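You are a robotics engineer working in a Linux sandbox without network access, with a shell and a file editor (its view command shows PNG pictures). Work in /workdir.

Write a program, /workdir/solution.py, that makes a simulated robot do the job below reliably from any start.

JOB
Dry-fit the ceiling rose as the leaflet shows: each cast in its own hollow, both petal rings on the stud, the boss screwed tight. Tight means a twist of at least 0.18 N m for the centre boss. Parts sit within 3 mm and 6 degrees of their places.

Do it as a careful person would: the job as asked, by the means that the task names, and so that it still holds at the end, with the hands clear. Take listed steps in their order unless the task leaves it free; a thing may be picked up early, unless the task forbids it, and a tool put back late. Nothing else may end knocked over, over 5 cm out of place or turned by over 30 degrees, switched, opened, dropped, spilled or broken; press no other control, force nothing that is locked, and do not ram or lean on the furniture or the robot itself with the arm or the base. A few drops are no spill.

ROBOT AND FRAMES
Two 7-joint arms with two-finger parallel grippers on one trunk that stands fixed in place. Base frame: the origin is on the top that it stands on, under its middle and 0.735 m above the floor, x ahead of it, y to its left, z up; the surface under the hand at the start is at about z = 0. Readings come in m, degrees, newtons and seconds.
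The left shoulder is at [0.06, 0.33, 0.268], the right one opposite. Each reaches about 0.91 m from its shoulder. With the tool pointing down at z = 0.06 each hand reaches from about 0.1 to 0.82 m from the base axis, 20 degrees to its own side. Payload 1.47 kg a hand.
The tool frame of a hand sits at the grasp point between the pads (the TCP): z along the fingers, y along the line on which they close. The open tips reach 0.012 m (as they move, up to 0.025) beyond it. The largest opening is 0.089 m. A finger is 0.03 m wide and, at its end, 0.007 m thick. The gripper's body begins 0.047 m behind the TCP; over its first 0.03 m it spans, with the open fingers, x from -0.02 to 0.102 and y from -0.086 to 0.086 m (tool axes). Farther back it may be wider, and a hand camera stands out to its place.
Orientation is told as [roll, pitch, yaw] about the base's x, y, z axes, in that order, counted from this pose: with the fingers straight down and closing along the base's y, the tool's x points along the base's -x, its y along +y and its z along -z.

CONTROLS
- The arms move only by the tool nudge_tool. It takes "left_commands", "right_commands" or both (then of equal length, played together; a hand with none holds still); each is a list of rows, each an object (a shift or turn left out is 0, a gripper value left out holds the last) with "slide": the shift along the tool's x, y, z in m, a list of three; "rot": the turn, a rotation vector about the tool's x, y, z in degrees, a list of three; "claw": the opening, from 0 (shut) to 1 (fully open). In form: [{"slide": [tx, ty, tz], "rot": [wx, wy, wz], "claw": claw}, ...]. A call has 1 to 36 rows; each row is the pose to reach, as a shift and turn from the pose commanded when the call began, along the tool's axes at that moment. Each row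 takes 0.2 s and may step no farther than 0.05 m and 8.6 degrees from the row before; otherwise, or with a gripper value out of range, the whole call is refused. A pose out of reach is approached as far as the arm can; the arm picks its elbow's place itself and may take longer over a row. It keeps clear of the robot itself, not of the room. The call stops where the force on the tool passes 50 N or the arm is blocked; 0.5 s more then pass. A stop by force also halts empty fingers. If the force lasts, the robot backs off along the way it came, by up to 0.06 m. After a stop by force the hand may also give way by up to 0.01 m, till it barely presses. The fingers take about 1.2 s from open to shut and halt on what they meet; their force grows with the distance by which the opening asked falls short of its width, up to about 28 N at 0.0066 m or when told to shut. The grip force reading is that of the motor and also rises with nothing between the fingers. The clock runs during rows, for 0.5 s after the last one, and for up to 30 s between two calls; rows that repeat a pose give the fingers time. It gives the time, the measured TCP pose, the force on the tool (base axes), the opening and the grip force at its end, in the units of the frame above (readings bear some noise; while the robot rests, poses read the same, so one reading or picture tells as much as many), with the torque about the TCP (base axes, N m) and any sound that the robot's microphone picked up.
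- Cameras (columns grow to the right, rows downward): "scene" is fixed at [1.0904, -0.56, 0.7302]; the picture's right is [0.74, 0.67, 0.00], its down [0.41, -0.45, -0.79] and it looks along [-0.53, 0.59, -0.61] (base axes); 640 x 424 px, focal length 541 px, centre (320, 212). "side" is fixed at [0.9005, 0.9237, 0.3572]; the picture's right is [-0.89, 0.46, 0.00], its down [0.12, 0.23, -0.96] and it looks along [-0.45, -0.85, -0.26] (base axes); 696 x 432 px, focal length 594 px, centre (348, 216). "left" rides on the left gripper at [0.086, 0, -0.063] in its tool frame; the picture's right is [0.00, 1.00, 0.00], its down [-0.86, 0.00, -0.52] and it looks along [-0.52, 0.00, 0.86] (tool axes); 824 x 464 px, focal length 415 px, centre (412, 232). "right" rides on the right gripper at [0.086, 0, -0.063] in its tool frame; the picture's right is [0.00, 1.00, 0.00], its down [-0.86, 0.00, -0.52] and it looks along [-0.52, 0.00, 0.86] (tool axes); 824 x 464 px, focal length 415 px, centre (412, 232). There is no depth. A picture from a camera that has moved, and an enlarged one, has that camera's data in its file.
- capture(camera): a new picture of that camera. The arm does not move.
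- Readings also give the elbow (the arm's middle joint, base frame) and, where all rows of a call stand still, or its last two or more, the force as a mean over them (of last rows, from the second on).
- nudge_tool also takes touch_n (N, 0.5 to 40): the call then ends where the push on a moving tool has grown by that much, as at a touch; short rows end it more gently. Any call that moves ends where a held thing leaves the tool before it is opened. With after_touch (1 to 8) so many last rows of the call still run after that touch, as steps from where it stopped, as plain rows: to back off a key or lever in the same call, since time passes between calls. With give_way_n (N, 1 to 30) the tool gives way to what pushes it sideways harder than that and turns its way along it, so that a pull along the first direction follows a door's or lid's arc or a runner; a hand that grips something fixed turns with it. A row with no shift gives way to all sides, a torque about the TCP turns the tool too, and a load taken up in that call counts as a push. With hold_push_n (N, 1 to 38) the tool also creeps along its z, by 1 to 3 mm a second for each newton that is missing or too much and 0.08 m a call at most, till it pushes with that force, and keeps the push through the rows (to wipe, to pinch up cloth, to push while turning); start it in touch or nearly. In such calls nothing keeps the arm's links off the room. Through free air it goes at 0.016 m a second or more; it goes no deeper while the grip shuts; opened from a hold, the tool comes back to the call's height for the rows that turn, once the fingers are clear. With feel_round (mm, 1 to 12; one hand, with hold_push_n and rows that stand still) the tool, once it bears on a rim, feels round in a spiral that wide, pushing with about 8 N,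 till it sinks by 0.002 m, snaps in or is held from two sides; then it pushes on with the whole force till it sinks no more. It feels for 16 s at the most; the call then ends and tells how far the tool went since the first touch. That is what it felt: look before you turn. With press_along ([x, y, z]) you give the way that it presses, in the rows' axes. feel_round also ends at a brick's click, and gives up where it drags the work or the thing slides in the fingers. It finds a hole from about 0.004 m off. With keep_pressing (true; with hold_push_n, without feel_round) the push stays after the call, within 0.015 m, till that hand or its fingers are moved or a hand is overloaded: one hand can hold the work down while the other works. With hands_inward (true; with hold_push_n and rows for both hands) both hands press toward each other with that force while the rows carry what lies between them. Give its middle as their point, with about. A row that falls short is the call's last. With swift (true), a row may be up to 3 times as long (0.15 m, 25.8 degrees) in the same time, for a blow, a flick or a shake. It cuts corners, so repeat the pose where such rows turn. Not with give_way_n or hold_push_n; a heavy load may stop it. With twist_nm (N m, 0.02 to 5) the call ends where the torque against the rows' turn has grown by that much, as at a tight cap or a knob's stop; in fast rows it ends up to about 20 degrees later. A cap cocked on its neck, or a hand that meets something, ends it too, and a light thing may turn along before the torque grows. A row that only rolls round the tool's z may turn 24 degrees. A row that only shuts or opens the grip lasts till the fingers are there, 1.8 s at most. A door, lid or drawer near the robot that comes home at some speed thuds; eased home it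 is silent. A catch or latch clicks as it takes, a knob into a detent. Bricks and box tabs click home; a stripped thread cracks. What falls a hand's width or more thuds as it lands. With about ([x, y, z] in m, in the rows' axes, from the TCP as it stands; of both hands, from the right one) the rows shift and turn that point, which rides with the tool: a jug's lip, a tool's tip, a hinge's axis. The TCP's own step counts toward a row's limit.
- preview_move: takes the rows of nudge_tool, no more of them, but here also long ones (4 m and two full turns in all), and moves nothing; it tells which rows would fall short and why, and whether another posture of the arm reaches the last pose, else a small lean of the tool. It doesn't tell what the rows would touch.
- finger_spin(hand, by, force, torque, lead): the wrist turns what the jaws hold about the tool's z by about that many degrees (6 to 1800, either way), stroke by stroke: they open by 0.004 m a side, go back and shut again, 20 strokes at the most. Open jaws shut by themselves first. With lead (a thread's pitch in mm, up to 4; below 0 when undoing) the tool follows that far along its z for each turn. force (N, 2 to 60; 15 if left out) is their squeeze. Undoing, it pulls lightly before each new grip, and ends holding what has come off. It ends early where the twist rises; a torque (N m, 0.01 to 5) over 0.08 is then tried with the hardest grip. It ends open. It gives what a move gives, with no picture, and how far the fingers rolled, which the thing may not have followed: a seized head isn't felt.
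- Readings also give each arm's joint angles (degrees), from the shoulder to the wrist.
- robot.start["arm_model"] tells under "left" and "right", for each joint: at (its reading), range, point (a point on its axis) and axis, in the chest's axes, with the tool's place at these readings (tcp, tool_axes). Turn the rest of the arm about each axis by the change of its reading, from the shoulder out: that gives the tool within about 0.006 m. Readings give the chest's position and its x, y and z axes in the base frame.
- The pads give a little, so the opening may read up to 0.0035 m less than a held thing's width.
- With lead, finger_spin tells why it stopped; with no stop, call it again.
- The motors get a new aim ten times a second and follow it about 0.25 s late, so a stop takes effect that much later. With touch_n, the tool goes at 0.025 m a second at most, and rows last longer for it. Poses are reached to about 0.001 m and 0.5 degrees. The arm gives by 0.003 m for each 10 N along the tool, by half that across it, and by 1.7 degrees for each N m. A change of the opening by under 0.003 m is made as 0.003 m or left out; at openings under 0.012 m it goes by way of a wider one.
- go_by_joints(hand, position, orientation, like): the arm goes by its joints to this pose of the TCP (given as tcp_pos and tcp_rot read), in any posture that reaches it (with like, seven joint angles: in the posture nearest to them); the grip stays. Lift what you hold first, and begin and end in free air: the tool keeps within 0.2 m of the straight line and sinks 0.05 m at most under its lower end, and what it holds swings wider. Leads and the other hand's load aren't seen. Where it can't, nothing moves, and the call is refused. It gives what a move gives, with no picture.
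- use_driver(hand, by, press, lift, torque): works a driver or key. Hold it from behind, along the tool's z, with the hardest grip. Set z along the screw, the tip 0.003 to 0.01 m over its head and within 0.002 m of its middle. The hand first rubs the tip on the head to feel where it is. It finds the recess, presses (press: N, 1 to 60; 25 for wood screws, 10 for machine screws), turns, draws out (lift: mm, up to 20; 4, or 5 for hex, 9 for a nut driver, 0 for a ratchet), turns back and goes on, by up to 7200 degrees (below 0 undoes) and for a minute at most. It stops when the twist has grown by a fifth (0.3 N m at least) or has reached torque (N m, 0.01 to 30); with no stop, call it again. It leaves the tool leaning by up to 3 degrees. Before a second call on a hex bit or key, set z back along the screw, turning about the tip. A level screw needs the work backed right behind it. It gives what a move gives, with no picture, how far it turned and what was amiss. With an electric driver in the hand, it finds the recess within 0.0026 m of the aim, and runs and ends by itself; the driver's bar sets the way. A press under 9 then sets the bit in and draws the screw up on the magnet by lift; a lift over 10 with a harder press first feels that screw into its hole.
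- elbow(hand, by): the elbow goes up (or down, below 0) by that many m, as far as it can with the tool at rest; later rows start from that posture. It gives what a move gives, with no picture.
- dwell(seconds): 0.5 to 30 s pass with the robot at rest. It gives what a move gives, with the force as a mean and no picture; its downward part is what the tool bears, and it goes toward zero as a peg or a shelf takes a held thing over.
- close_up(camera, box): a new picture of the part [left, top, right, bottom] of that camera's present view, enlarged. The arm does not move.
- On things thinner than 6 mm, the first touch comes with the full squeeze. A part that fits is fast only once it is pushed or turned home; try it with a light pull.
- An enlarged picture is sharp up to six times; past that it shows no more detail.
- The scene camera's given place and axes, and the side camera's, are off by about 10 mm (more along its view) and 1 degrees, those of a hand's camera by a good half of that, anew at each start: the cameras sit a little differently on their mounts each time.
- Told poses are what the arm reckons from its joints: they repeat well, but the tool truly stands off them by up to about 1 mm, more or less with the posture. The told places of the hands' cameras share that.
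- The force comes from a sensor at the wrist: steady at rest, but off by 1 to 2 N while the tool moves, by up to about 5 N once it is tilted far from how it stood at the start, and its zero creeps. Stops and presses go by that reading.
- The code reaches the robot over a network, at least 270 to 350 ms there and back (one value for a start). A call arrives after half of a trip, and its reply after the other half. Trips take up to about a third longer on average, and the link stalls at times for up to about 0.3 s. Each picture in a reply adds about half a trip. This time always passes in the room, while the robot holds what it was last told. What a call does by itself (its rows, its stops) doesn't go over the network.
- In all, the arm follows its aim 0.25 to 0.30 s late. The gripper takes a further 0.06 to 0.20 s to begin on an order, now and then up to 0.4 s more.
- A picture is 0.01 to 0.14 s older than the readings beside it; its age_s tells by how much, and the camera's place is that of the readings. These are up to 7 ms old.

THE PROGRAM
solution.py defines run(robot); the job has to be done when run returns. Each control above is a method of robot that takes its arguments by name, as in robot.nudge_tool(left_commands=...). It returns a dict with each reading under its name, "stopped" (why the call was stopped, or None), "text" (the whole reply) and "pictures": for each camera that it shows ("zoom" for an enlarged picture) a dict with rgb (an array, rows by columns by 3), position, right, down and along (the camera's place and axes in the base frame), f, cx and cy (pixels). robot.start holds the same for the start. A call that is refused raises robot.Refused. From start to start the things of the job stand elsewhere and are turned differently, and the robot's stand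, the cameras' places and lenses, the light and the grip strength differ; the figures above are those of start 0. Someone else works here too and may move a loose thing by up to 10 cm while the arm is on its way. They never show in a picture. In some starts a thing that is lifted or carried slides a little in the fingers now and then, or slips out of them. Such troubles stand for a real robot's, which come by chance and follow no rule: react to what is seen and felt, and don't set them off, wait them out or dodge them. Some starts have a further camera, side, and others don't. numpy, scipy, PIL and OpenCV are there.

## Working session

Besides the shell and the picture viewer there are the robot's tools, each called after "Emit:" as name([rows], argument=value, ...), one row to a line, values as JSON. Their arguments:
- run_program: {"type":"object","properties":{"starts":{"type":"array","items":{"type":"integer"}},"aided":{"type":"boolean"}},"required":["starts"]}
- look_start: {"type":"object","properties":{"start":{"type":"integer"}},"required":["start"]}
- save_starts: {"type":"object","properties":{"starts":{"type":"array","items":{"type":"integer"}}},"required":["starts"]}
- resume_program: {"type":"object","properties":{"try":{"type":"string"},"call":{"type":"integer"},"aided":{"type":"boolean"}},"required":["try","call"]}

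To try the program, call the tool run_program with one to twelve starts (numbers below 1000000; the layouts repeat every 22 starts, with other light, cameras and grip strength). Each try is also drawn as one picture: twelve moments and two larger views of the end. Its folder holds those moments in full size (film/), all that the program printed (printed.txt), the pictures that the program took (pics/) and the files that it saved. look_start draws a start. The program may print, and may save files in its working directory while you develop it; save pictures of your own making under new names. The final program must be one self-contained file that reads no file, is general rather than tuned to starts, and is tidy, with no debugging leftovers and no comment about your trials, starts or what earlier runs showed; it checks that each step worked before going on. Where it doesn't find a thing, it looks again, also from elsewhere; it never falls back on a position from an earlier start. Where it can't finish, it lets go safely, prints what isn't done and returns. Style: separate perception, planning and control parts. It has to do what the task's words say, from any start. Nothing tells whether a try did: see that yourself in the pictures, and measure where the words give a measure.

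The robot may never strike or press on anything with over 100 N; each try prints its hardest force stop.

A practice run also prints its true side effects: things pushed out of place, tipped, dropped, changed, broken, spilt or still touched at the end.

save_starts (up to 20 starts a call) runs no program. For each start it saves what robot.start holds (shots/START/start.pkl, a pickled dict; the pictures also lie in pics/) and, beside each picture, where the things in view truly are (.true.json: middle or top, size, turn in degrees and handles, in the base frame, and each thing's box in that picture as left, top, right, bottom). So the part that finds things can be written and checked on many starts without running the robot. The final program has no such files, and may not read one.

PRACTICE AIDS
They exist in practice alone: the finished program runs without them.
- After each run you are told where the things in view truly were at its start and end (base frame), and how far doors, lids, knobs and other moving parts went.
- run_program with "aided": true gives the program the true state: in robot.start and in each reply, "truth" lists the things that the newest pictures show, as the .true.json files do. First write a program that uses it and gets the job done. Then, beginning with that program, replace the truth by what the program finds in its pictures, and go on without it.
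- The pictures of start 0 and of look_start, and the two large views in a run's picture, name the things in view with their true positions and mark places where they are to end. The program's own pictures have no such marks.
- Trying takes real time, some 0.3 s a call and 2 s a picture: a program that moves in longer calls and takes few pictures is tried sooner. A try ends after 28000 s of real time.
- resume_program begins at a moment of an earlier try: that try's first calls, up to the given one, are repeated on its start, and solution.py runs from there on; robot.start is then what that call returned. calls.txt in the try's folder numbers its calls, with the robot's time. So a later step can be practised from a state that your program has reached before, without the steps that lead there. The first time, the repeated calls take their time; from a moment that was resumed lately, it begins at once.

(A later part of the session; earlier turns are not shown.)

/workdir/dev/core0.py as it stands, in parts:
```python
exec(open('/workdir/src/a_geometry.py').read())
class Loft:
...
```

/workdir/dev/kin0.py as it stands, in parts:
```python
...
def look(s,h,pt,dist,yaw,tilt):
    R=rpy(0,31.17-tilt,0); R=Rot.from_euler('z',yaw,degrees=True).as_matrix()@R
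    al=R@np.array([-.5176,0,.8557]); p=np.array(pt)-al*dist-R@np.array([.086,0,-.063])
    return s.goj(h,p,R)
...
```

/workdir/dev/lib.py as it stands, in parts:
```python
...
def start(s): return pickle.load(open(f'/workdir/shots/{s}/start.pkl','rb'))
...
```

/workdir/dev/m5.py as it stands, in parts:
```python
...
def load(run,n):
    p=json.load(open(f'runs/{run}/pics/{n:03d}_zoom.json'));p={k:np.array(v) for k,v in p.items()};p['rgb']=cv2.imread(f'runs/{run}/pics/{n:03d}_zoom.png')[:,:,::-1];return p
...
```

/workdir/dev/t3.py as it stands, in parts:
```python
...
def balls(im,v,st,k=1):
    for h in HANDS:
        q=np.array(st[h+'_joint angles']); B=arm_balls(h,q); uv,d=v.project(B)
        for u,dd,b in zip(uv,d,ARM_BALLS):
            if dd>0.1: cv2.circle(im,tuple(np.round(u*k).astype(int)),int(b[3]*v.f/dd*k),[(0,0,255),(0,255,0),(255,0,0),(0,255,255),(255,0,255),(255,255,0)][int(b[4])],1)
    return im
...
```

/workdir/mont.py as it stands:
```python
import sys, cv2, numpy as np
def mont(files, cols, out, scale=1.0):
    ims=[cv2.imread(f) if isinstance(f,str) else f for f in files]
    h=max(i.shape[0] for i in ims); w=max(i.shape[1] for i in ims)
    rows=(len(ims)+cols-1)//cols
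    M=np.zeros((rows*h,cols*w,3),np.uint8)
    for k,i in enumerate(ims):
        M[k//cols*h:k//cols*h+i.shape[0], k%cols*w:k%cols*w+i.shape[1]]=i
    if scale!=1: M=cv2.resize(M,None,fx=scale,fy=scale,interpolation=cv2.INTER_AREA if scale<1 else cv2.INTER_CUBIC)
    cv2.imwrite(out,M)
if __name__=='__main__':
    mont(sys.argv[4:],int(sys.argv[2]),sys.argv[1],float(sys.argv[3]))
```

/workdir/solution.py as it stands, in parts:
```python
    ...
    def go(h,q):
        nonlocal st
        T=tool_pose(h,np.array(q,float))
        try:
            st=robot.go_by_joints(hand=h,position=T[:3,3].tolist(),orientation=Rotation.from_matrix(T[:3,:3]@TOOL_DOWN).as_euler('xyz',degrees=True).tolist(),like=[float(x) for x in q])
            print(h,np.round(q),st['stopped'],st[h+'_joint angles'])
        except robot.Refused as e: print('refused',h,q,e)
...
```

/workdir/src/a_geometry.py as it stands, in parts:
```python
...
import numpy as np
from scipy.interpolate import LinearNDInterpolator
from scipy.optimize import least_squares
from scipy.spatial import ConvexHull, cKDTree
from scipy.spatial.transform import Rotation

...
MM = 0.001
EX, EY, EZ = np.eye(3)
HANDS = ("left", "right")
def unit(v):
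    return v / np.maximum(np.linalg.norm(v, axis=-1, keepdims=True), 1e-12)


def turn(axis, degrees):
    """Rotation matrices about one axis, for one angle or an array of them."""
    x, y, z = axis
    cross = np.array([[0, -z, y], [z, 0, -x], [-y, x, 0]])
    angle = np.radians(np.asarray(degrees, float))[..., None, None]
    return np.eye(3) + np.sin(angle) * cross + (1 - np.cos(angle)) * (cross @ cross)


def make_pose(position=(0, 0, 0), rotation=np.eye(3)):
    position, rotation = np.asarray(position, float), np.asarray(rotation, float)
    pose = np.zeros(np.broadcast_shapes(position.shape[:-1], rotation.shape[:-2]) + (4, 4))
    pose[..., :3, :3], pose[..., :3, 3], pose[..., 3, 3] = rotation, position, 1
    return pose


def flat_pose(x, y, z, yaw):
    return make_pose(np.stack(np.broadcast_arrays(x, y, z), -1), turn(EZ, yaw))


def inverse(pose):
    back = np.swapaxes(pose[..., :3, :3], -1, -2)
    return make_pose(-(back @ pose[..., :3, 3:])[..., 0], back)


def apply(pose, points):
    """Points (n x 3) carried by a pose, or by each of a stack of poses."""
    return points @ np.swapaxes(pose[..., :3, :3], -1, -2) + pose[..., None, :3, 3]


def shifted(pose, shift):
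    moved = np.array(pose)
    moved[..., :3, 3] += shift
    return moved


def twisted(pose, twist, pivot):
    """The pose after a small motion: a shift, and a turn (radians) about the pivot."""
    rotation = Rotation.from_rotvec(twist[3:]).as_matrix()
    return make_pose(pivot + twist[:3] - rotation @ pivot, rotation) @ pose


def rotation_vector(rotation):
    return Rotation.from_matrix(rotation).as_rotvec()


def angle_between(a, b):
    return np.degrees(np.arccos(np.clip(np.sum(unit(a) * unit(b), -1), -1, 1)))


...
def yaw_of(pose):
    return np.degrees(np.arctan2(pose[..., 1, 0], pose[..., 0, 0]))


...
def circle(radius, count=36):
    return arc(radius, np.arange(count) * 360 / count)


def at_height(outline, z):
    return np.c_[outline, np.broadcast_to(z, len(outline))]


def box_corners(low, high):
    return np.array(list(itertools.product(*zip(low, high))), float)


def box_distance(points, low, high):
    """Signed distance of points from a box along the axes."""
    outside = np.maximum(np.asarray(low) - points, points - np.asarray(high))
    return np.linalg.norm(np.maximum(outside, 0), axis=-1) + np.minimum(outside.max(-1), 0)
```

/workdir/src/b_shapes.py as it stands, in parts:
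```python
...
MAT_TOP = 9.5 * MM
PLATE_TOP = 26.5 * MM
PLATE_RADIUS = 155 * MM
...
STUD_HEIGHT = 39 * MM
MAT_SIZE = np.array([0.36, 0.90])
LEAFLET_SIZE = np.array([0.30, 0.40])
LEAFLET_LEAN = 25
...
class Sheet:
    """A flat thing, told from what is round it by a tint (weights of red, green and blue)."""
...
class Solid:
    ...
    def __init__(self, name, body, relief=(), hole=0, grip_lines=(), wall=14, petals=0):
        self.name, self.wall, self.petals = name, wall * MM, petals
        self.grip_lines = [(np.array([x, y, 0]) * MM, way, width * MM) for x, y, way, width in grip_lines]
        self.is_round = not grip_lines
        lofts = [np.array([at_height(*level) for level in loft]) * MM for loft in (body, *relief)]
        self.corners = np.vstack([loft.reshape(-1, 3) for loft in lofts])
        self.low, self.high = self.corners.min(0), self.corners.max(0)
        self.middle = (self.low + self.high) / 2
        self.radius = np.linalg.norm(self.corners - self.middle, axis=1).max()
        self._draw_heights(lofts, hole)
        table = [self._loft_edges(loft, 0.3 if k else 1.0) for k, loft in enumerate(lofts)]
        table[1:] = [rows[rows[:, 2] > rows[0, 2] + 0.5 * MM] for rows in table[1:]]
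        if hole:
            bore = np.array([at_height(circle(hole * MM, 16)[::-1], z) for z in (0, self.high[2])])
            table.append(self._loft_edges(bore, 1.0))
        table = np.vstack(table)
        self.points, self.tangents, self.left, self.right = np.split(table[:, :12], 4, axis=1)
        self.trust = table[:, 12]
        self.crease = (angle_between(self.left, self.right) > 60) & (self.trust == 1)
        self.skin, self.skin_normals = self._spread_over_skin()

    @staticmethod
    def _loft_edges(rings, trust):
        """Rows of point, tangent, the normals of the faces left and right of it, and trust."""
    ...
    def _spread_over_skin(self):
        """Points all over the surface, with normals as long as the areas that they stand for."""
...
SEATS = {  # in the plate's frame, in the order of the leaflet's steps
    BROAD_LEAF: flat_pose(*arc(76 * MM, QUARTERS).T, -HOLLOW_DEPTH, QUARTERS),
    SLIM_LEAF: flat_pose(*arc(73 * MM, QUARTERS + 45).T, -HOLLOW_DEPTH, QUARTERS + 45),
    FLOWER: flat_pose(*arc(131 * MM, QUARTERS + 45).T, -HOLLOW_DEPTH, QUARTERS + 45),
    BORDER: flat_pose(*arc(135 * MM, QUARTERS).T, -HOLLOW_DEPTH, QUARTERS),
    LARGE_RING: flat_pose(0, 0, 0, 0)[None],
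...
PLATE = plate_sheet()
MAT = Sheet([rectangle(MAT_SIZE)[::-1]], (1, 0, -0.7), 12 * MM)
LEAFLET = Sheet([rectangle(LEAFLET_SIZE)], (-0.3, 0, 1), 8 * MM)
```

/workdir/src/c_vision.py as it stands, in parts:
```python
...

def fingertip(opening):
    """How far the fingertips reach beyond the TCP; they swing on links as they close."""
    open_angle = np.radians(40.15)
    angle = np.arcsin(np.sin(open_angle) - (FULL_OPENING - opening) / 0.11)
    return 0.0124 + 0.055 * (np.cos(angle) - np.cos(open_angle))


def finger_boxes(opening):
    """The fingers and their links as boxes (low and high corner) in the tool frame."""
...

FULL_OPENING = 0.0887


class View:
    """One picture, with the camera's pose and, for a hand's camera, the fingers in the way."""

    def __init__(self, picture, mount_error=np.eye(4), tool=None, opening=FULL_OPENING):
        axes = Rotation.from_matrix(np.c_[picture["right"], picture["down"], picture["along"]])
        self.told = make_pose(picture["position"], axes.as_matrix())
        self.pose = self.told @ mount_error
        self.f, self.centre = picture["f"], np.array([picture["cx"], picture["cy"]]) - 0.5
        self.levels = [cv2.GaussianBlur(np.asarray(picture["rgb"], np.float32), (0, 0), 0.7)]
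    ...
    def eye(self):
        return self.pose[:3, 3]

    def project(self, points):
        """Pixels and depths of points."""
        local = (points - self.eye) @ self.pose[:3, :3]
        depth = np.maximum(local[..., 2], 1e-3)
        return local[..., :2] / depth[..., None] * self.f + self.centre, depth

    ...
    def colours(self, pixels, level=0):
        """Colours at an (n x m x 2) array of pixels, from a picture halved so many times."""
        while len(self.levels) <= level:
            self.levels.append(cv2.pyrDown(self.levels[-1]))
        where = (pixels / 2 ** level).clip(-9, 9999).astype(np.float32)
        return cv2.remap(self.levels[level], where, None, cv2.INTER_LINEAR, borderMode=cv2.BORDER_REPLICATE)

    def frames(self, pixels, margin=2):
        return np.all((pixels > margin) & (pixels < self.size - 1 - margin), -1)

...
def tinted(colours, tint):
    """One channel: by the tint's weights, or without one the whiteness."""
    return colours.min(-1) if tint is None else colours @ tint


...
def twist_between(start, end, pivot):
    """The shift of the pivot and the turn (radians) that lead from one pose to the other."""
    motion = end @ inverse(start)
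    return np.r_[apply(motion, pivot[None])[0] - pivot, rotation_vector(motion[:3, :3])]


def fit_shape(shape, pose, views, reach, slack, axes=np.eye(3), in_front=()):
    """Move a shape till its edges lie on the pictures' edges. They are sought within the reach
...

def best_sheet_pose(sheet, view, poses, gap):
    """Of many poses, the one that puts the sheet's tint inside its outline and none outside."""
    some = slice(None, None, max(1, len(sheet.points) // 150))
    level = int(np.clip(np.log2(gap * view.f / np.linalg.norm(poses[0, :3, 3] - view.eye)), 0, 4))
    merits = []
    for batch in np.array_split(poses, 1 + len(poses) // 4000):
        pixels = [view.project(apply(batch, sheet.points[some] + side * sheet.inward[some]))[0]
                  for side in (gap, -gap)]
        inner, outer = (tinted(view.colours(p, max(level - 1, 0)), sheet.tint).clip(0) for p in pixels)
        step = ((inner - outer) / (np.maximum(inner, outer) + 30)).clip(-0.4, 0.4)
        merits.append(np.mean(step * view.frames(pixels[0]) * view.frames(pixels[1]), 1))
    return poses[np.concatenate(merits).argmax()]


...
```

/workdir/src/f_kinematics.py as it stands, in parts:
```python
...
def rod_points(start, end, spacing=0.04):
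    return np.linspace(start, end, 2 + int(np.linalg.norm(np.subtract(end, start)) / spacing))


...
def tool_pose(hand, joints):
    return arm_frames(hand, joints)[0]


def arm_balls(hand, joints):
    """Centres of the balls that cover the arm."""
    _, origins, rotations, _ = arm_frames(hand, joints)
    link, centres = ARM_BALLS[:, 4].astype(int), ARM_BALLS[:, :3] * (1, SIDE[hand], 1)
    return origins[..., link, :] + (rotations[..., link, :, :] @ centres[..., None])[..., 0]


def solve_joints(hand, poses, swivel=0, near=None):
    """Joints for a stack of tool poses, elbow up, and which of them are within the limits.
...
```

View /workdir/view/a.png

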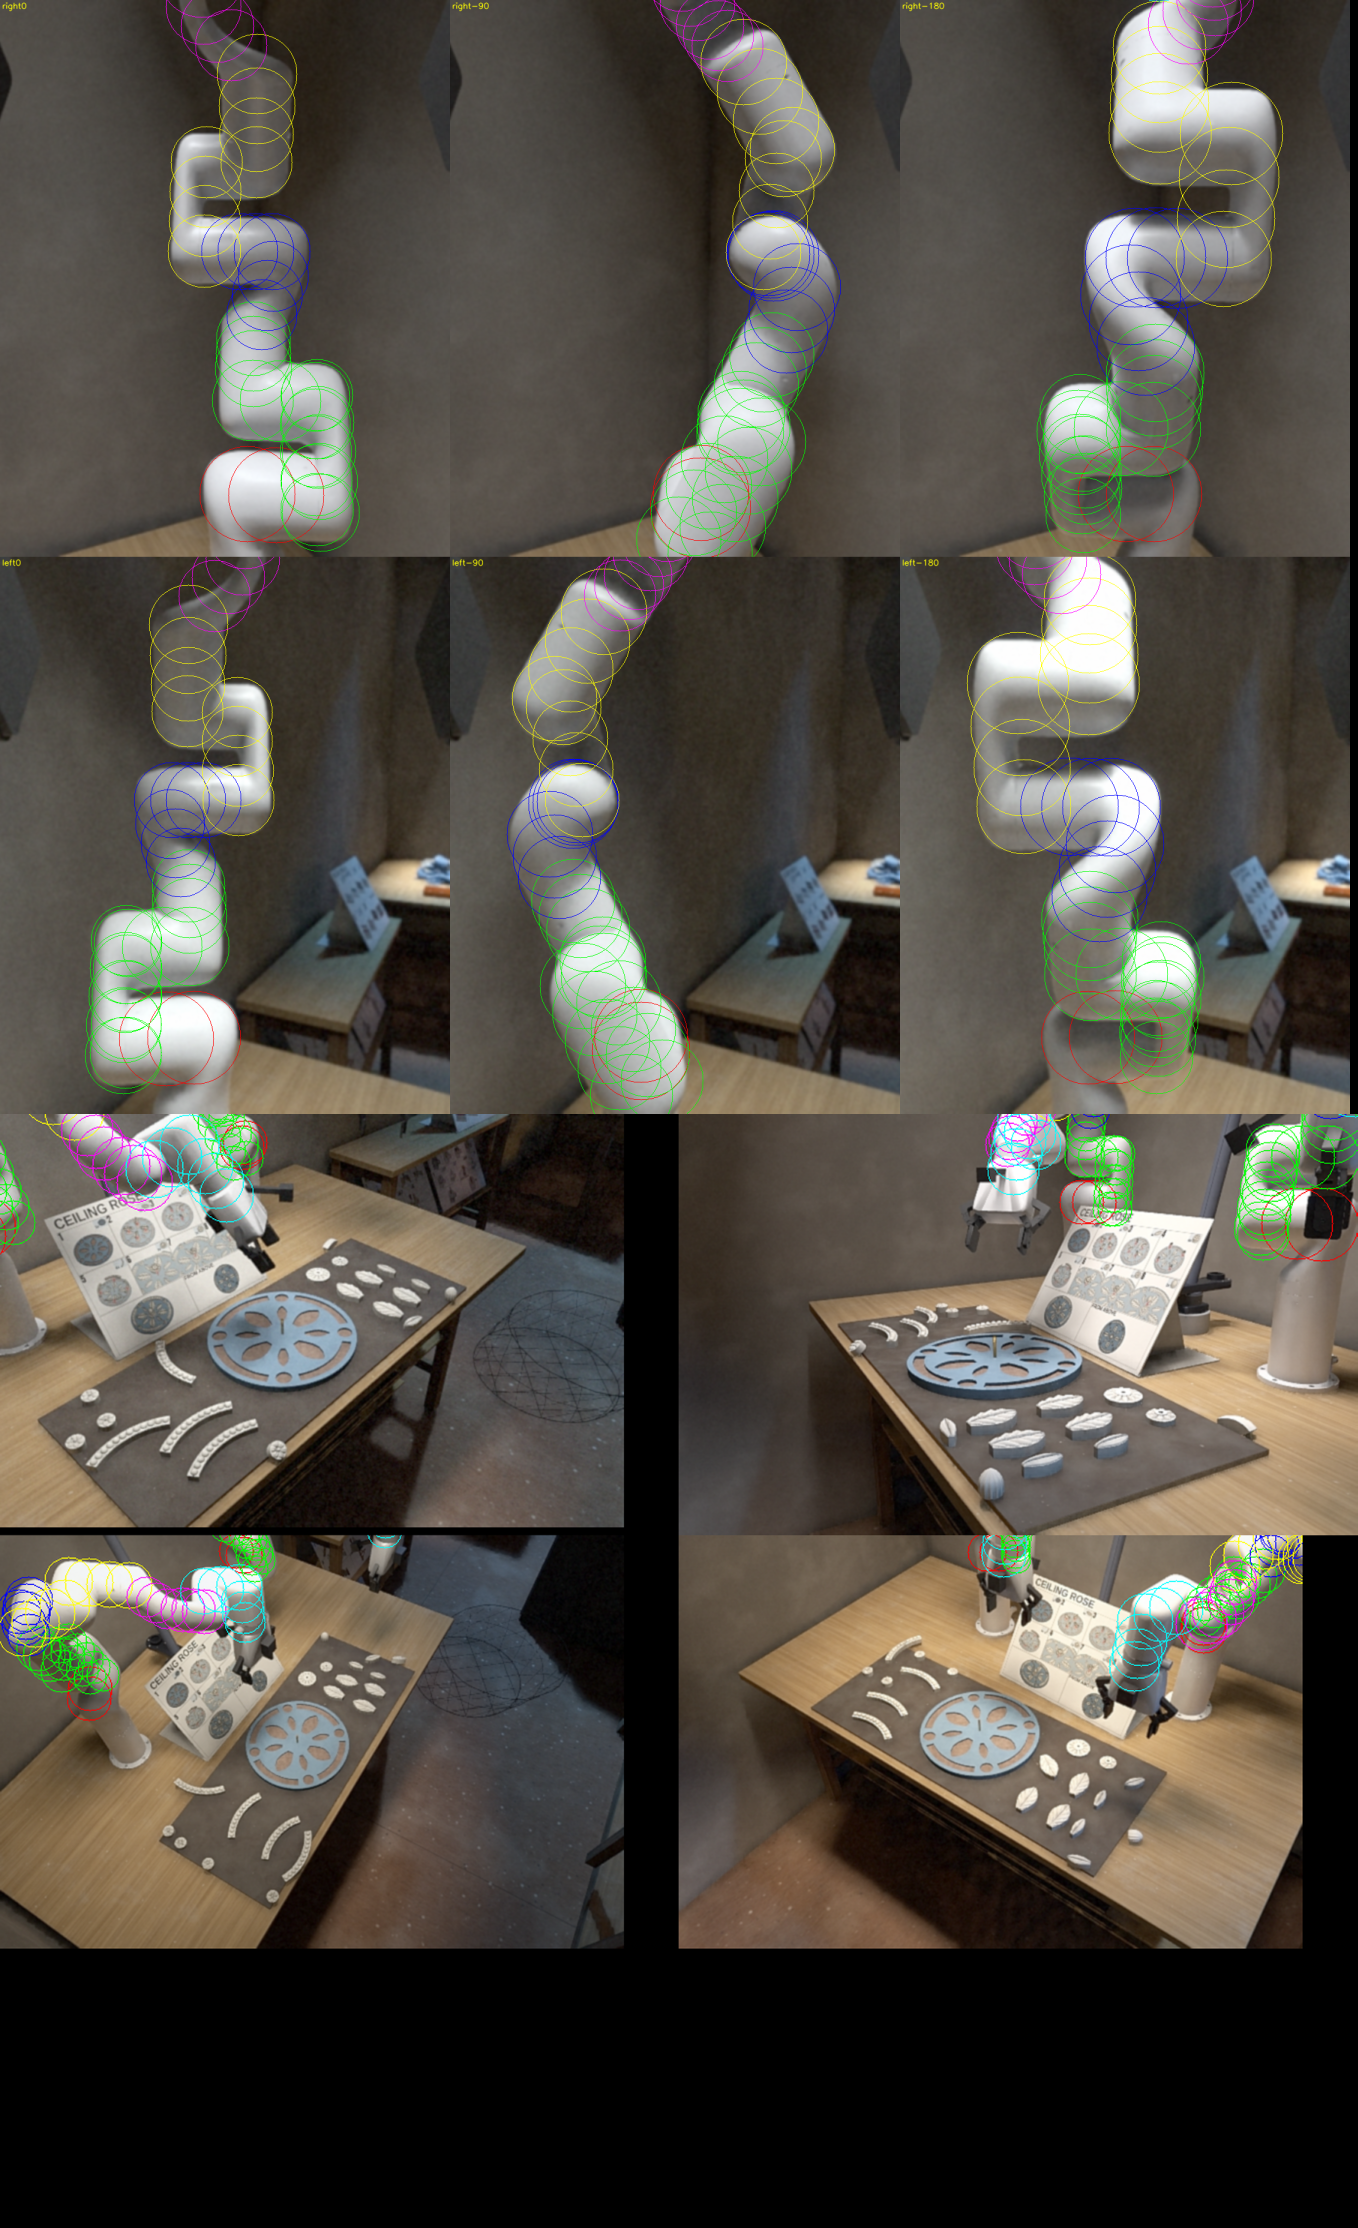

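```bash
cd /workdir && python3 - <<'EOF'
s=open('/workdir/src/c_vision.py').read()
a=s.index("def best_sheet_pose")
s=s[:a].rstrip()+"\n"
s=s.replace('''def fingertip(opening):''','''FULL_OPENING = 0.0887
CAMERA_IN_TOOL = make_pose((0.086, 0, -0.063), turn(EY, -31.17) @ turn(EZ, 90))


def fingertip(opening):''',1).replace('''FULL_OPENING = 0.0887


class View''','''class View''')
open('/workdir/src/c_vision.py','w').write(s)
EOF
cat > src/d_bench.py <<'EOF'


# ======================================================================================
# Perception: the plate, the mat and the leaflet
# ======================================================================================

LEAFLET_ON_FOOT = make_pose(rotation=turn(EY, 90 - LEAFLET_LEAN)) @ make_pose((-LEAFLET_SIZE[0] / 2, 0, 0))
PLATE_RIM = Sheet([circle(PLATE_RADIUS, 60)], PLATE.tint, 1)


@dataclass(eq=False)
class Part:
    shape: Solid
    pose: np.ndarray
    score: float = 1.0
    seat: int = None

    @property
    def middle(self):
        return apply(self.pose, self.shape.middle[None])[0]


@dataclass
class Bench:
    """What is known of the table: where the fixtures are, to within a doubt, and the parts."""
    plate: np.ndarray
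    mat: np.ndarray
    leaflet: np.ndarray
    doubt: float
    parts: list = field(default_factory=list)

    def ground(self, points, spread=0.0):
        """The height of the table, mat or plate under points, the last two grown by a spread."""
        on_mat = np.all(np.abs((points - self.mat[:3, 3]) @ self.mat[:3, :2]) < MAT_SIZE / 2 + spread, -1)
        return np.where(self.over_plate(points, spread), PLATE_TOP, np.where(on_mat, MAT_TOP, 0))

    def over_plate(self, points, spread=0.0):
        return np.linalg.norm(points[..., :2] - self.plate[:2, 3], axis=-1) < PLATE_RADIUS + spread

    def seat_pose(self, shape, seat):
        return self.plate @ SEATS[shape][seat]

    def free_seats(self, shape):
        taken = [part.seat for part in self.parts if part.shape is shape]
        return [seat for seat in range(len(SEATS[shape])) if seat not in taken]

    def loose(self, shape):
        return [part for part in self.parts if part.shape is shape and part.seat is None]

    def others(self, part):
        return [other for other in self.parts if other is not part]


def levelled(pose, z):
    return flat_pose(pose[0, 3], pose[1, 3], z, yaw_of(pose))


def pose_grid(centre, shifts, yaws):
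    """Poses shifted level from a centre pose and turned about the vertical through it."""
    x, y, yaw = (values.ravel() for values in np.meshgrid(shifts, shifts, yaws))
    return make_pose(centre[:3, 3] + np.c_[x, y, 0 * x], turn(EZ, yaw) @ centre[:3, :3])


def best_sheet_pose(sheet, views, poses, gap):
    """Of many poses, the one that puts the sheet's tint inside its outline and none outside."""
    some = slice(None, None, max(1, len(sheet.points) // 150))
    merit = np.zeros(len(poses))
    for view, batch in itertools.product(views, np.array_split(np.arange(len(poses)), 1 + len(poses) // 4000)):
        level = int(np.clip(np.log2(gap * view.f / np.linalg.norm(poses[0, :3, 3] - view.eye)) - 1, 0, 3))
        sides = [view.project(apply(poses[batch], sheet.points[some] + side * sheet.inward[some]))[0]
                 for side in (gap, -gap)]
        inner, outer = (tinted(view.colours(pixels, level), sheet.tint).clip(0) for pixels in sides)
        step = ((inner - outer) / (np.maximum(inner, outer) + 30)).clip(-0.3, 0.5)
        merit[batch] += np.mean(step * view.frames(sides[0]) * view.frames(sides[1]), 1)
    return poses[merit.argmax()]


def search_sheet(sheet, views, poses, gap):
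    pose = best_sheet_pose(sheet, views, poses, gap)
    for size in (gap, gap / 2):
        near = pose_grid(pose, np.linspace(-1.5, 1.5, 7) * size, np.linspace(-1, 1, 9) * size / (2 * MM))
        pose = best_sheet_pose(sheet, views, near, size / 2)
    return pose


def find_plate(view, guess, span, in_front=()):
    """Search the plate within a span of a guess. Of its four like turns, take the guess's."""
    pose = best_sheet_pose(PLATE_RIM, [view], pose_grid(guess, np.arange(-span, span, 0.012), [0]), 12 * MM)
    pose = search_sheet(PLATE, [view], pose_grid(pose, np.linspace(-18, 18, 10) * MM, np.arange(-44, 45, 4)), 5 * MM)
    fit = fit_shape(PLATE, pose, [view], 4 * MM, (20, 20, 20, 2, 2, 5), in_front=in_front)
    return fit if fit.score > 0.45 and fit.count > 100 else None


def find_mat(views, plate):
    poses = pose_grid(levelled(plate, MAT_TOP), np.linspace(-0.048, 0.048, 9), np.arange(0, 180, 3))
    mat = fit_shape(MAT, search_sheet(MAT, views, poses, 10 * MM), views, 6 * MM, (20, 20, 0.3, 0.05, 0.05, 3)).pose
    return flat_pose(*mat[:2, 3], MAT_TOP, yaw_of(mat) + 180 * (mat[:3, 0] @ mat[:3, 3] < 0))


def find_leaflet(views, mat):
    """The leaflet stands behind the mat. Its pose is that of the middle of its lower edge."""
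    behind = mat @ make_pose((-MAT_SIZE[0] / 2 - 0.06, 0, -MAT_TOP)) @ LEAFLET_ON_FOOT
    poses = pose_grid(behind, np.linspace(-0.16, 0.16, 29), np.arange(-15, 16, 3))
    fit = fit_shape(LEAFLET, search_sheet(LEAFLET, views, poses, 10 * MM), views, 8 * MM, (20, 20, 1, 0.5, 0.5, 3))
    return levelled(fit.pose @ inverse(LEAFLET_ON_FOOT), 0)


def first_impression(view):
    """The bench roughly, from a camera whose own place is only roughly known."""
    fit = find_plate(view, flat_pose(0.5, 0, PLATE_TOP, 0), 0.45)
    if fit is None:
        return None
    plate = levelled(fit.pose, PLATE_TOP)
    view.pose = plate @ inverse(fit.pose) @ view.pose
    mat = find_mat([view], plate)
    return Bench(plate, mat, find_leaflet([view], mat), doubt=0.035)


def calibrate_camera(sights):
    """How a hand's camera truly sits on its mount, and where the plate is, from pairs of
    a view with its told pose and the plate as fitted in it."""
    first = levelled(sights[0][1].pose, PLATE_TOP)
    arm_error = np.diag(np.r_[[0.4 * MM] * 3, np.radians([0.06] * 3)] ** 2)
    scales = [np.linalg.cholesky(np.linalg.inv(np.linalg.inv(fit.information) + arm_error)).T for _, fit in sights]
    sigma = np.r_[4 * MM, 4 * MM, 7 * MM, np.radians([0.6] * 3), 0.1, 0.1, 0.5 * MM, np.radians([0.1, 0.1, 10])]

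    def unpack(x):
        return twisted(np.eye(4), x[:6], np.zeros(3)), twisted(first, x[6:], first[:3, 3])

    def misses(scaled):
        mount_error, plate = unpack(scaled * sigma)
        rows = [scale @ twist_between(fit.pose, view.told @ inverse(view.told @ mount_error) @ plate, fit.pose[:3, 3])
                for (view, fit), scale in zip(sights, scales)]
        return np.concatenate([*rows, scaled])

    mount_error, plate = unpack(least_squares(misses, np.zeros(12), loss="soft_l1", f_scale=3).x * sigma)
    return mount_error, levelled(plate, PLATE_TOP)
EOF
cat > src/g_paths.py <<'EOF'


# ======================================================================================
# Planning: clearance, paths and places to look from
# ======================================================================================

PARKED = np.array([-25.0, -25, 0, 110, 0, 95, 0])
HAND_BOXES = np.array([[(-0.030, -0.052, -0.150), (0.030, 0.052, -0.045)],    # body
                       [(0.072, -0.018, -0.092), (0.109, 0.018, -0.051)],     # camera
                       [(0.030, -0.010, -0.150), (0.090, 0.010, -0.090)],     # its stick
                       [(-0.057, -0.020, -0.117), (-0.030, 0.020, -0.073)]])  # plug
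HAND_BALLS = np.array([(0, 0.025, -0.12, 0.045), (0, -0.025, -0.12, 0.045), (0, 0.05, -0.06, 0.04),
                       (0, -0.05, -0.06, 0.04), (0, 0.035, 0, 0.03), (0, -0.035, 0, 0.03),
                       (0.092, 0, -0.072, 0.025), (0.06, 0, -0.12, 0.025), (-0.03, 0, -0.095, 0.03)])
TRUNK_BALLS = np.array([(*centre, radius) for start, end, radius in (
    ((0, 0, 0.02), (0, 0, 0.08), 0.05), ((0.03, 0, 0.09), (-0.06, 0, 0.09), 0.035),
    ((-0.04, 0, 0.1), (-0.14, 0, 0.7), 0.025),
    ((0.06, 0.33, 0.02), (0.06, 0.33, 0.2), 0.065), ((0.06, -0.33, 0.02), (0.06, -0.33, 0.2), 0.065),
) for centre in rod_points(start, end, 0.05)])
STUD_POINTS = np.vstack([at_height(circle(3 * MM, 4), z) for z in np.linspace(0, STUD_HEIGHT, 7)])


def other_hand(hand):
    return HANDS[1 - HANDS.index(hand)]


def hand_boxes(opening):
    return np.vstack([finger_boxes(opening), HAND_BOXES])


def leaflet_distance(bench, points):
    """From the board, and from the stand behind it."""
    local = apply(inverse(bench.leaflet), points)
    length, half = LEAFLET_SIZE[0] / 2, LEAFLET_SIZE[1] / 2
    board = box_distance(apply(inverse(LEAFLET_ON_FOOT), local), (-length, -half, -0.006), (length, half, 0))
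    return np.minimum(board, box_distance(local, (-0.17, -half, 0), (-0.06, half, 0.1)))


def ball_gap(centres, radii, others):
    """The least gap between each of a stack of ball sets and a set of other balls."""
    squared = np.sum(centres ** 2, -1)[..., None] + np.sum(others[:, :3] ** 2, 1) - 2 * centres @ others[:, :3].T
    return (np.sqrt(squared.clip(0)) - others[:, 3] - radii[:, None]).min((-1, -2))


def body_balls(hand, joints):
    """Centres and radii of the balls that cover an arm and its hand."""
    centres = np.concatenate([arm_balls(hand, joints), apply(tool_pose(hand, joints), HAND_BALLS[:, :3])], -2)
    return centres, np.r_[ARM_BALLS[:, 3], HAND_BALLS[:, 3]]


def arm_room(bench, hand, joints, other_joints=PARKED):
    """For a stack of postures, the room left over from the margins that an arm has to keep."""
    centres, radii = body_balls(hand, joints)
    arm, outer = slice(2, len(ARM_BALLS)), slice(np.searchsorted(ARM_BALLS[:, 4], 3), None)
    wrist = slice(np.searchsorted(ARM_BALLS[:, 4], 5), None)
    from_leaflet = (leaflet_distance(bench, centres[:, arm]) - radii[arm]).min(1) - 0.006 - bench.doubt
    from_table = (centres[:, arm, 2] - radii[arm]).min(1) - 0.07
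    from_trunk = ball_gap(centres[:, outer], radii[outer], TRUNK_BALLS) - 0.01
    from_other = ball_gap(centres, radii, np.c_[body_balls(other_hand(hand), other_joints)]) - 0.04
    upper = ARM_BALLS[:, 4] <= 1
    from_self = (np.linalg.norm(centres[:, wrist, None] - centres[:, None, :len(upper)][:, :, upper], axis=-1)
                 - radii[wrist, None] - ARM_BALLS[upper, 3]).min((1, 2)) - 0.02
    return np.min([from_leaflet, from_table, from_trunk, from_other, from_self], 0)


def surface_points(parts):
    return np.vstack([np.zeros((0, 3))] + [apply(part.pose, part.shape.shell) for part in parts])


def box_gap(tools, boxes, points, limit):
    """For each tool pose, the least distance of points from its boxes, up to a limit."""
    gaps = np.full(len(tools), limit)
    if len(points):
        low, high = boxes[:, 0].min(0) - limit, boxes[:, 1].max(0) + limit
        for batch in np.array_split(np.arange(len(tools)), 1 + len(tools) * len(points) // 400000):
            local = apply(inverse(tools[batch]), points)
            rows, columns = np.nonzero(np.all((local > low) & (local < high), -1))
            near = box_distance(local[rows, columns][:, None], boxes[:, 0], boxes[:, 1]).min(1, initial=limit)
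            np.minimum.at(gaps, batch[rows], near)
    return gaps


def ground_gap(bench, tools, points):
    """For each tool pose, the least height over the ground of points that ride with the tool."""
    places = apply(tools, points)
    return (places[..., 2] - bench.ground(places, 3 * MM)).min(-1)


def hand_gaps(bench, tools, opening, parts, limit=0.02):
    """For each tool pose, the hand's gaps to the ground, and to the parts and the leaflet."""
    boxes = hand_boxes(opening)
    corners = np.vstack([box_corners(*box) for box in boxes])
    rim = apply(bench.leaflet @ LEAFLET_ON_FOOT, LEAFLET.points)
    from_leaflet = np.minimum(leaflet_distance(bench, apply(tools, corners)).min(1),
                              box_gap(tools, boxes, rim, limit + bench.doubt)) - bench.doubt
    clutter = np.vstack([surface_points(parts), apply(bench.plate, STUD_POINTS)])
    return ground_gap(bench, tools, corners), np.minimum(box_gap(tools, boxes, clutter, limit), from_leaflet)


class Router:
    """Finds a way through free air for one arm, as postures to pass straight between."""

    def __init__(self, bench, hand, opening, other_joints, load=None):
        """A load is a part whose pose is given in the tool's frame."""
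        self.bench, self.hand, self.opening, self.other_joints, self.load = bench, hand, opening, other_joints, load

    def room(self, joints):
        """Room to spare for the arm, for the hand and for its load, in each posture."""
        bench, tools = self.bench, tool_pose(self.hand, joints)
        margin = 0.012 if self.load else 0.025
        rooms = [arm_room(bench, self.hand, joints, self.other_joints),
                 np.min(hand_gaps(bench, tools, self.opening, bench.parts, 0.03), 0) - margin]
        if self.load:
            skin = apply(self.load.pose, self.load.shape.shell)
            clutter = np.vstack([surface_points(bench.parts), apply(bench.plate, STUD_POINTS)])
            box = np.array([[self.load.shape.low, self.load.shape.high]])
            rooms.append(np.min([ground_gap(bench, tools, skin), box_gap(tools @ self.load.pose, box, clutter, 0.03),
                                 leaflet_distance(bench, apply(tools, skin)).min(1) - bench.doubt], 0) - margin)
        return np.stack(rooms, 1)

    def passable(self, start, end):
        """Whether a straight move in the joints is clear, and one that the robot accepts."""
        joints = np.linspace(start, end, 4 + int(np.abs(end - start) @ [0.6, 0.6, 0.3, 0.4, 0.2, 0.3, 0.15]))
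        places = tool_pose(self.hand, joints)[:, :3, 3]
        if places[:, 2].min() < places[[0, -1], 2].min() - 0.04:
            return False
        if np.linalg.norm(places - np.linspace(places[0], places[-1], len(places)), axis=1).max() > 0.17:
            return False
        room = self.room(joints)
        near_start, near_end = np.minimum(room[[0, -1]] - 1.5 * MM, 0)
        return np.all(room >= np.minimum(near_start, near_end))

    def waypoints(self, start, goal, wide):
        """Postures between and above the two ends; for a wide search also scattered ones."""
        shares = np.array([0, 0.25, 0.5, 0.75, 1])[:, None]
        between = start + (goal - start) * shares
        tools = tool_pose(self.hand, between)
        tools[:, 2, 3] = np.interp(shares[:, 0], [0, 1], tools[[0, -1], 2, 3])
        points = []
        for rise in (0, 0.015, 0.035, 0.07, 0.14, 0.24, 0.34):
            joints, solved = solve_joints(self.hand, shifted(tools, rise * EZ), near=between)
            points += [joints[solved], between[~solved] + np.array([0, -1, 0, 0.3, 0, 0.5, 0]) * 130 * rise]
        points = np.vstack(points)
        if wide:
            scatter = np.random.default_rng(0).normal(size=(8, *points.shape)) * [15, 10, 5, 15, 15, 15, 50]
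            points = np.vstack([points, *(points + scatter), PARKED])
        points = points[np.all((points > JOINT_LOW) & (points < JOINT_HIGH), 1)]
        return points[self.room(points).min(1) >= 0]

    def route(self, start, goal, barred=()):
        """The postures after the start, or None. A load is kept low, so that it can't fall far.
        Barred are pairs of postures between which the robot has refused to go."""
        for wide in (False, True):
            nodes = np.vstack([start, goal, self.waypoints(start, goal, wide)])
            costs = 20 + (np.abs(nodes[:, None] - nodes) * [1, 1, 1, 1, 0.6, 0.6, 0.4]).max(-1)
            heights = tool_pose(self.hand, nodes)[:, 2, 3]
            costs *= 1 + (8 if self.load else 0.3) * np.add.outer(heights, heights)
            for ends in barred:
                costs[np.ix_(*(np.abs(nodes - end).max(1) < 8 for end in ends))] = 0
            cleared = set()
            for _ in range(400):
                before = dijkstra(costs, indices=0, return_predecessors=True)[1]
                if before[1] < 0:
                    break
                path = [1]
                while path[0]:
                    path.insert(0, before[path[0]])
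                for leg in zip(path, path[1:]):
                    if leg not in cleared and not self.passable(*nodes[list(leg)]):
                        costs[leg] = 0
                        break
                    cleared.add(leg)
                else:
                    return nodes[path[1:]]
        return None


def postures(bench, hand, tools):
    """For a stack of tool poses, the joints with the least swivel that leave room, and which exist."""
    joints, found = np.zeros((len(tools), 7)), np.zeros(len(tools), bool)
    todo = np.arange(len(tools))
    for swivel in (0, -25, 25, -50):
        solution, solved = solve_joints(hand, tools[todo], swivel)
        clear = solved.copy()
        clear[solved] = arm_room(bench, hand, solution[solved]) >= 0 if solved.any() else []
        joints[todo[clear]], found[todo[clear]] = solution[clear], True
        todo = todo[solved & ~clear]
        if not len(todo):
            break
    return joints, found


def viewpoints(bench, hand, targets, distances, leans):
    """Postures, and camera poses, from which a hand's camera looks at one of the targets.
    A lean is the camera's from the vertical; at 31 degrees the fingers point straight down."""
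    choices = itertools.product(targets, distances, leans, range(0, 360, 20))
    target, distance, lean, yaw = map(np.array, zip(*choices))
    axes = turn(EZ, yaw) @ turn(EY, 31.17 - lean) @ TOOL_DOWN @ CAMERA_IN_TOOL[:3, :3]
    cameras = make_pose(target - distance[:, None] * axes[:, :, 2], axes)
    tools = cameras @ inverse(CAMERA_IN_TOOL)
    joints, found = postures(bench, hand, tools)
    found[found] = np.min(hand_gaps(bench, tools[found], FULL_OPENING, bench.parts, 0.04), 0) > 0.03
    return joints[found], cameras[found]


def in_sight(bench, cameras, points):
    """For each pose of a hand's camera, which points it shows well with the fingers open."""
    local = apply(inverse(cameras), points)
    across, down = np.abs(local[..., 0]) / local[..., 2], local[..., 1] / local[..., 2]
    seen = (local[..., 2] > 0) & (across < 0.88) & (np.abs(down) < 0.48) & ((down < 0.12) | (across < 0.33))
    to_eye = cameras[:, None, :3, 3] - points
    seen &= (angle_between(to_eye, EZ) < 48) & (np.linalg.norm(to_eye, axis=-1) < 0.52)
    for share in np.linspace(0.1, 0.9, 9):
        seen &= leaflet_distance(bench, points + share * to_eye) > 0.02
    return seen


def travel(joints, start):
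    return (np.abs(joints - start) * [1, 1, 1, 1, 0.6, 0.6, 0.4]).max(-1)


def next_plate_view(bench, hand, start, earlier):
    """A posture that shows the whole plate, turned as far as may be from the earlier views."""
    joints, cameras = viewpoints(bench, hand, [bench.plate[:3, 3]], [0.34], [-10, 10, 31])
    if not len(joints):
        return None
    merit = -0.1 * travel(joints, start)
    if earlier:
        turns = [np.linalg.norm(rotation_vector(cameras[:, :3, :3] @ view.told[:3, :3].T), axis=1) for view in earlier]
        merit += np.degrees(np.min(turns, 0)).clip(0, 95)
    return joints[merit.argmax()]


def survey_points(bench, border):
    """Where loose parts may lie: on the mat and within a border round it."""
    x, y = (np.linspace(-half, half, int(half / 0.02)) for half in MAT_SIZE / 2 + border)
    points = apply(bench.mat, np.array(list(itertools.product(x, y, [0.01]))))
    return points[leaflet_distance(bench, points) > 0.03]


def plan_survey(bench, points, eyes_so_far, hands=HANDS):
    """Hands and postures that show each point from two places, besides the cameras so far."""
    targets = points[::max(1, len(points) // 30)]
    options = [(hand, *viewpoints(bench, hand, targets, [0.3, 0.36], [-20, 0, 20])) for hand in hands]
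    hand = np.concatenate([[name] * len(joints) for name, joints, _ in options])
    joints, cameras = (np.vstack([option[k] for option in options]) for k in (1, 2))
    if not len(joints):
        return []
    cameras = np.vstack([cameras, np.reshape(eyes_so_far, (-1, 4, 4))])
    seen, to_eye = in_sight(bench, cameras, points), unit(cameras[:, None, :3, 3] - points)
    worth = seen * to_eye[..., 2] ** 2
    wanted, chosen = np.full(len(points), 2.0), []

    def take(k):
        wanted[seen[k]] -= 1
        worth[:, seen[k]] *= angle_between(to_eye[:, seen[k]], to_eye[k, seen[k]]) > 18

    for k in range(len(joints), len(cameras)):
        take(k)
    while len(chosen) < 14:
        gains = (worth[:len(joints)] @ wanted.clip(0)) * (1 - 0.0007 * np.abs(joints[:, 6]))
        if gains.max() < 0.5 + 0.004 * len(points):
            break
        chosen.append(gains.argmax())
        take(chosen[-1])
    return sorted(((hand[k], joints[k]) for k in chosen), key=lambda look: (look[0], look[1][6]))
EOF
python3 - <<'EOF'
s=open('/workdir/src/b_shapes.py').read()
s=s.replace("""        self.skin, self.skin_normals = self._spread_over_skin()
""","""        self.skin, self.skin_normals = self._spread_over_skin()
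        outside = np.vstack([self.points, self.corners])
        self.shell = outside[np.unique(np.round(outside / (7 * MM)), axis=0, return_index=True)[1]]
""")
open('/workdir/src/b_shapes.py','w').write(s)
s=open('/workdir/src/a_geometry.py').read()
s=s.replace("""from scipy.interpolate import LinearNDInterpolator
from scipy.optimize import least_squares
from scipy.spatial import ConvexHull, cKDTree
""","""from scipy.optimize import least_squares
from scipy.sparse.csgraph import dijkstra
""")
open('/workdir/src/a_geometry.py','w').write(s)
EOF
cat > dev/t5.py <<'EOF'
exec(open('/workdir/dev/lib.py').read())
print([len(s.shell) for s in SEATS], tool_pose('left',PARKED)[:3,3])
for s in map(int,sys.argv[1:]) if sys.argv[1:] else range(22):
    d=start(s); t=time.time(); b=first_impression(View(d['pictures']['scene']))
    q={h:np.array(d[h+'_joint angles']) for h in HANDS}; out=[]
    for h in ('right','left'):
        R=Router(b,h,FULL_OPENING,q[other_hand(h)]); r=R.route(q[h],PARKED); out.append((h[0],None if r is None else len(r),R.room(np.array([q[h],PARKED])).min(1).round(3).tolist())); q[h]=PARKED
    t1=time.time(); cams=[]
    for h in HANDS:
        E=[]
        for k in range(4):
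            j=next_plate_view(b,h,q[h],E); r=Router(b,h,FULL_OPENING,PARKED).route(q[h],j); q[h]=j
            class V: told=tool_pose(h,j)@CAMERA_IN_TOOL
            E.append(V); out.append((int(j[6]),None if r is None else len(r))); cams.append(V.told)
    t2=time.time(); b.doubt=0.006; P=survey_points(b,0.06); L=plan_survey(b,P,cams)
    cams+=[tool_pose(h,j)@CAMERA_IN_TOOL for h,j in L]; n=in_sight(b,np.array(cams),P).sum(0)
    print(s,out,''.join(h[0] for h,_ in L),len(P),(n==0).sum(),(n==1).sum(),'%.1f %.1f %.1f'%(t1-t,t2-t1,time.time()-t2))
EOF
python3 dev/t5.py
```

```text
[107, 70, 57, 214, 139, 87, 78] [0.363  0.4713 0.4161]
0 [('r', 1, [0.005, -0.044]), ('l', 1, [0.005, 0.005]), (-96, 1), (-137, 1), (47, 1), (142, 1), (-104, 1), (-154, 1), (36, 1), (130, 1)] lllllrrrr 281 0 0 0.6 0.4 2.2
1 [('r', 1, [0.005, -0.026]), ('l', 1, [0.005, 0.005]), (-103, 1), (-155, 1), (35, 1), (128, 1), (-98, 1), (-141, 1), (45, 1), (140, 1)] llllrrrrrr 280 0 1 0.5 0.3 2.1
2 [('r', 1, [0.005, 0.005]), ('l', 1, [0.005, -0.055]), (-104, 1), (-155, 1), (35, 1), (128, 1), (-97, 1), (-139, 1), (46, 1), (141, 1)] lllllrrrr 289 0 3 0.6 0.3 2.5
3 [('r', None, [0.005, -0.002]), ('l', 1, [0.005, -0.018]), (-103, 1), (-153, 1), (36, 1), (129, 1), (-99, None), (-141, 1), (45, 1), (140, 1)] llllrrrrrr 285 0 0 2.8 0.8 2.4
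4 [('r', 1, [0.005, -0.047]), ('l', 1, [0.005, 0.005]), (-93, 1), (-147, 1), (60, 1), (121, 1), (69, 1), (-16, 1), (-109, 1), (163, 1)] llllrrrrrrr 289 0 1 0.6 0.3 2.3
5 [('r', 2, [0.005, -0.038]), ('l', 1, [0.002, 0.005]), (-103, 1), (-154, 1), (36, 1), (128, 1), (82, 1), (-6, 1), (-97, 1), (-165, 1)] llrrrrrrrr 289 0 1 0.6 0.4 2.3
6 [('r', 1, [0.005, 0.005]), ('l', 1, [0.005, 0.005]), (-91, 1), (-147, 1), (59, 1), (122, 1), (66, 1), (-19, 1), (-113, 1), (160, 1)] lllrrrrrr 290 0 5 0.5 0.3 2.2
7 [('r', 1, [0.005, -0.017]), ('l', 1, [0.005, 0.005]), (-103, 1), (-156, 1), (35, 1), (126, 1), (-99, 1), (-142, 1), (44, 1), (138, 1)] llllrrrrr 288 0 1 0.5 0.3 2.2
8 [('r', 1, [0.005, 0.005]), ('l', 1, [-0.041, -0.045]), (-107, 1), (-157, 1), (33, 1), (128, 1), (-94, 1), (-135, 1), (50, 1), (144, 1)] llllllrrrr 280 0 1 0.6 0.3 2.2
9 [('r', 1, [0.005, -0.056]), ('l', 1, [0.005, 0.005]), (-104, 1), (39, 1), (122, 1), (-146, 1), (18, 1), (-67, 1), (116, 1), (-162, 1)] llllrrrrrr 289 0 2 0.5 0.3 2.3
10 [('r', 1, [0.005, 0.005]), ('l', None, [-0.043, -0.055]), (112, None), (30, 1), (-70, 1), (-154, 1), (-96, 1), (-138, 1), (47, 1), (142, 1)] lllllrrrrr 285 0 2 0.6 0.6 2.4
11 [('r', 2, [-0.037, 0.005]), ('l', 1, [0.005, 0.005]), (-91, 1), (-148, 1), (58, 1), (121, 1), (67, 1), (-19, 1), (-113, 1), (160, 1)] llllrrrrrrr 289 0 0 0.6 0.3 2.3
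12 [('r', None, [0.005, -0.004]), ('l', None, [0.005, -0.029]), (-88, None), (-130, 1), (55, 1), (147, 1), (-98, None), (-139, 1), (46, 1), (141, 1)] lllrrrrrrrr 287 0 0 4.7 1.2 2.4
13 [('r', 1, [0.005, 0.005]), ('l', 2, [-0.014, -0.033]), (-113, 1), (20, 1), (130, 1), (-152, 1), (-99, 1), (-164, 1), (45, 1), (133, 1)] lllllrrrr 279 0 2 0.6 0.4 2.2
14 [('r', 1, [0.005, 0.004]), ('l', 1, [0.001, -0.001]), (-104, 1), (-156, 1), (35, 1), (127, 1), (-98, 1), (-141, 1), (45, 1), (139, 1)] llllrrrrrr 285 0 0 0.6 0.3 2.3
15 [('r', 1, [0.005, -0.032]), ('l', 1, [0.005, 0.004]), (-103, 1), (-154, 1), (36, 1), (128, 1), (-99, 1), (-141, 1), (45, 1), (140, 1)] llllrrrrr 290 0 0 0.6 0.4 2.4
16 [('r', 1, [0.005, -0.024]), ('l', 1, [0.005, 0.005]), (-102, 1), (-155, 1), (36, 1), (127, 1), (-78, 1), (-142, 1), (62, 1), (139, 1)] llllrrrrrr 285 0 2 0.5 0.4 2.3
17 [('r', None, [0.005, -0.018]), ('l', None, [0.005, -0.024]), (-87, None), (-130, 1), (48, 1), (146, 1), (-77, None), (-141, 1), (63, 1), (140, 1)] lllrrrrrrr 290 0 1 3.8 1.0 2.4
18 [('r', 2, [0.005, -0.002]), ('l', None, [0.005, -0.028]), (-88, None), (-131, 1), (54, 1), (146, 1), (-98, 2), (-139, 1), (46, 1), (141, 1)] lllrrrrrrr 289 0 0 2.4 0.7 2.4
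19 [('r', 1, [0.005, -0.037]), ('l', 1, [0.005, 0.005]), (-101, 1), (-154, 1), (36, 1), (127, 1), (-80, 1), (-144, 1), (61, 1), (138, 1)] lllrrrrrrr 286 0 1 0.6 0.4 2.2
20 [('r', 1, [-0.02, 0.005]), ('l', 1, [0.005, 0.005]), (-92, 1), (-149, 1), (56, 1), (120, 1), (-80, 1), (-158, 1), (32, 1), (134, 1)] llrrrrrrr 290 0 4 0.5 0.3 2.3
21 [('r', None, [0.004, -0.031]), ('l', None, [0.005, -0.001]), (-101, 2), (-152, 1), (37, 1), (129, 1), (-66, None), (-143, 1), (38, 1), (138, 1)] llllrrrrrrr 289 0 0 5.2 1.6 2.4
```

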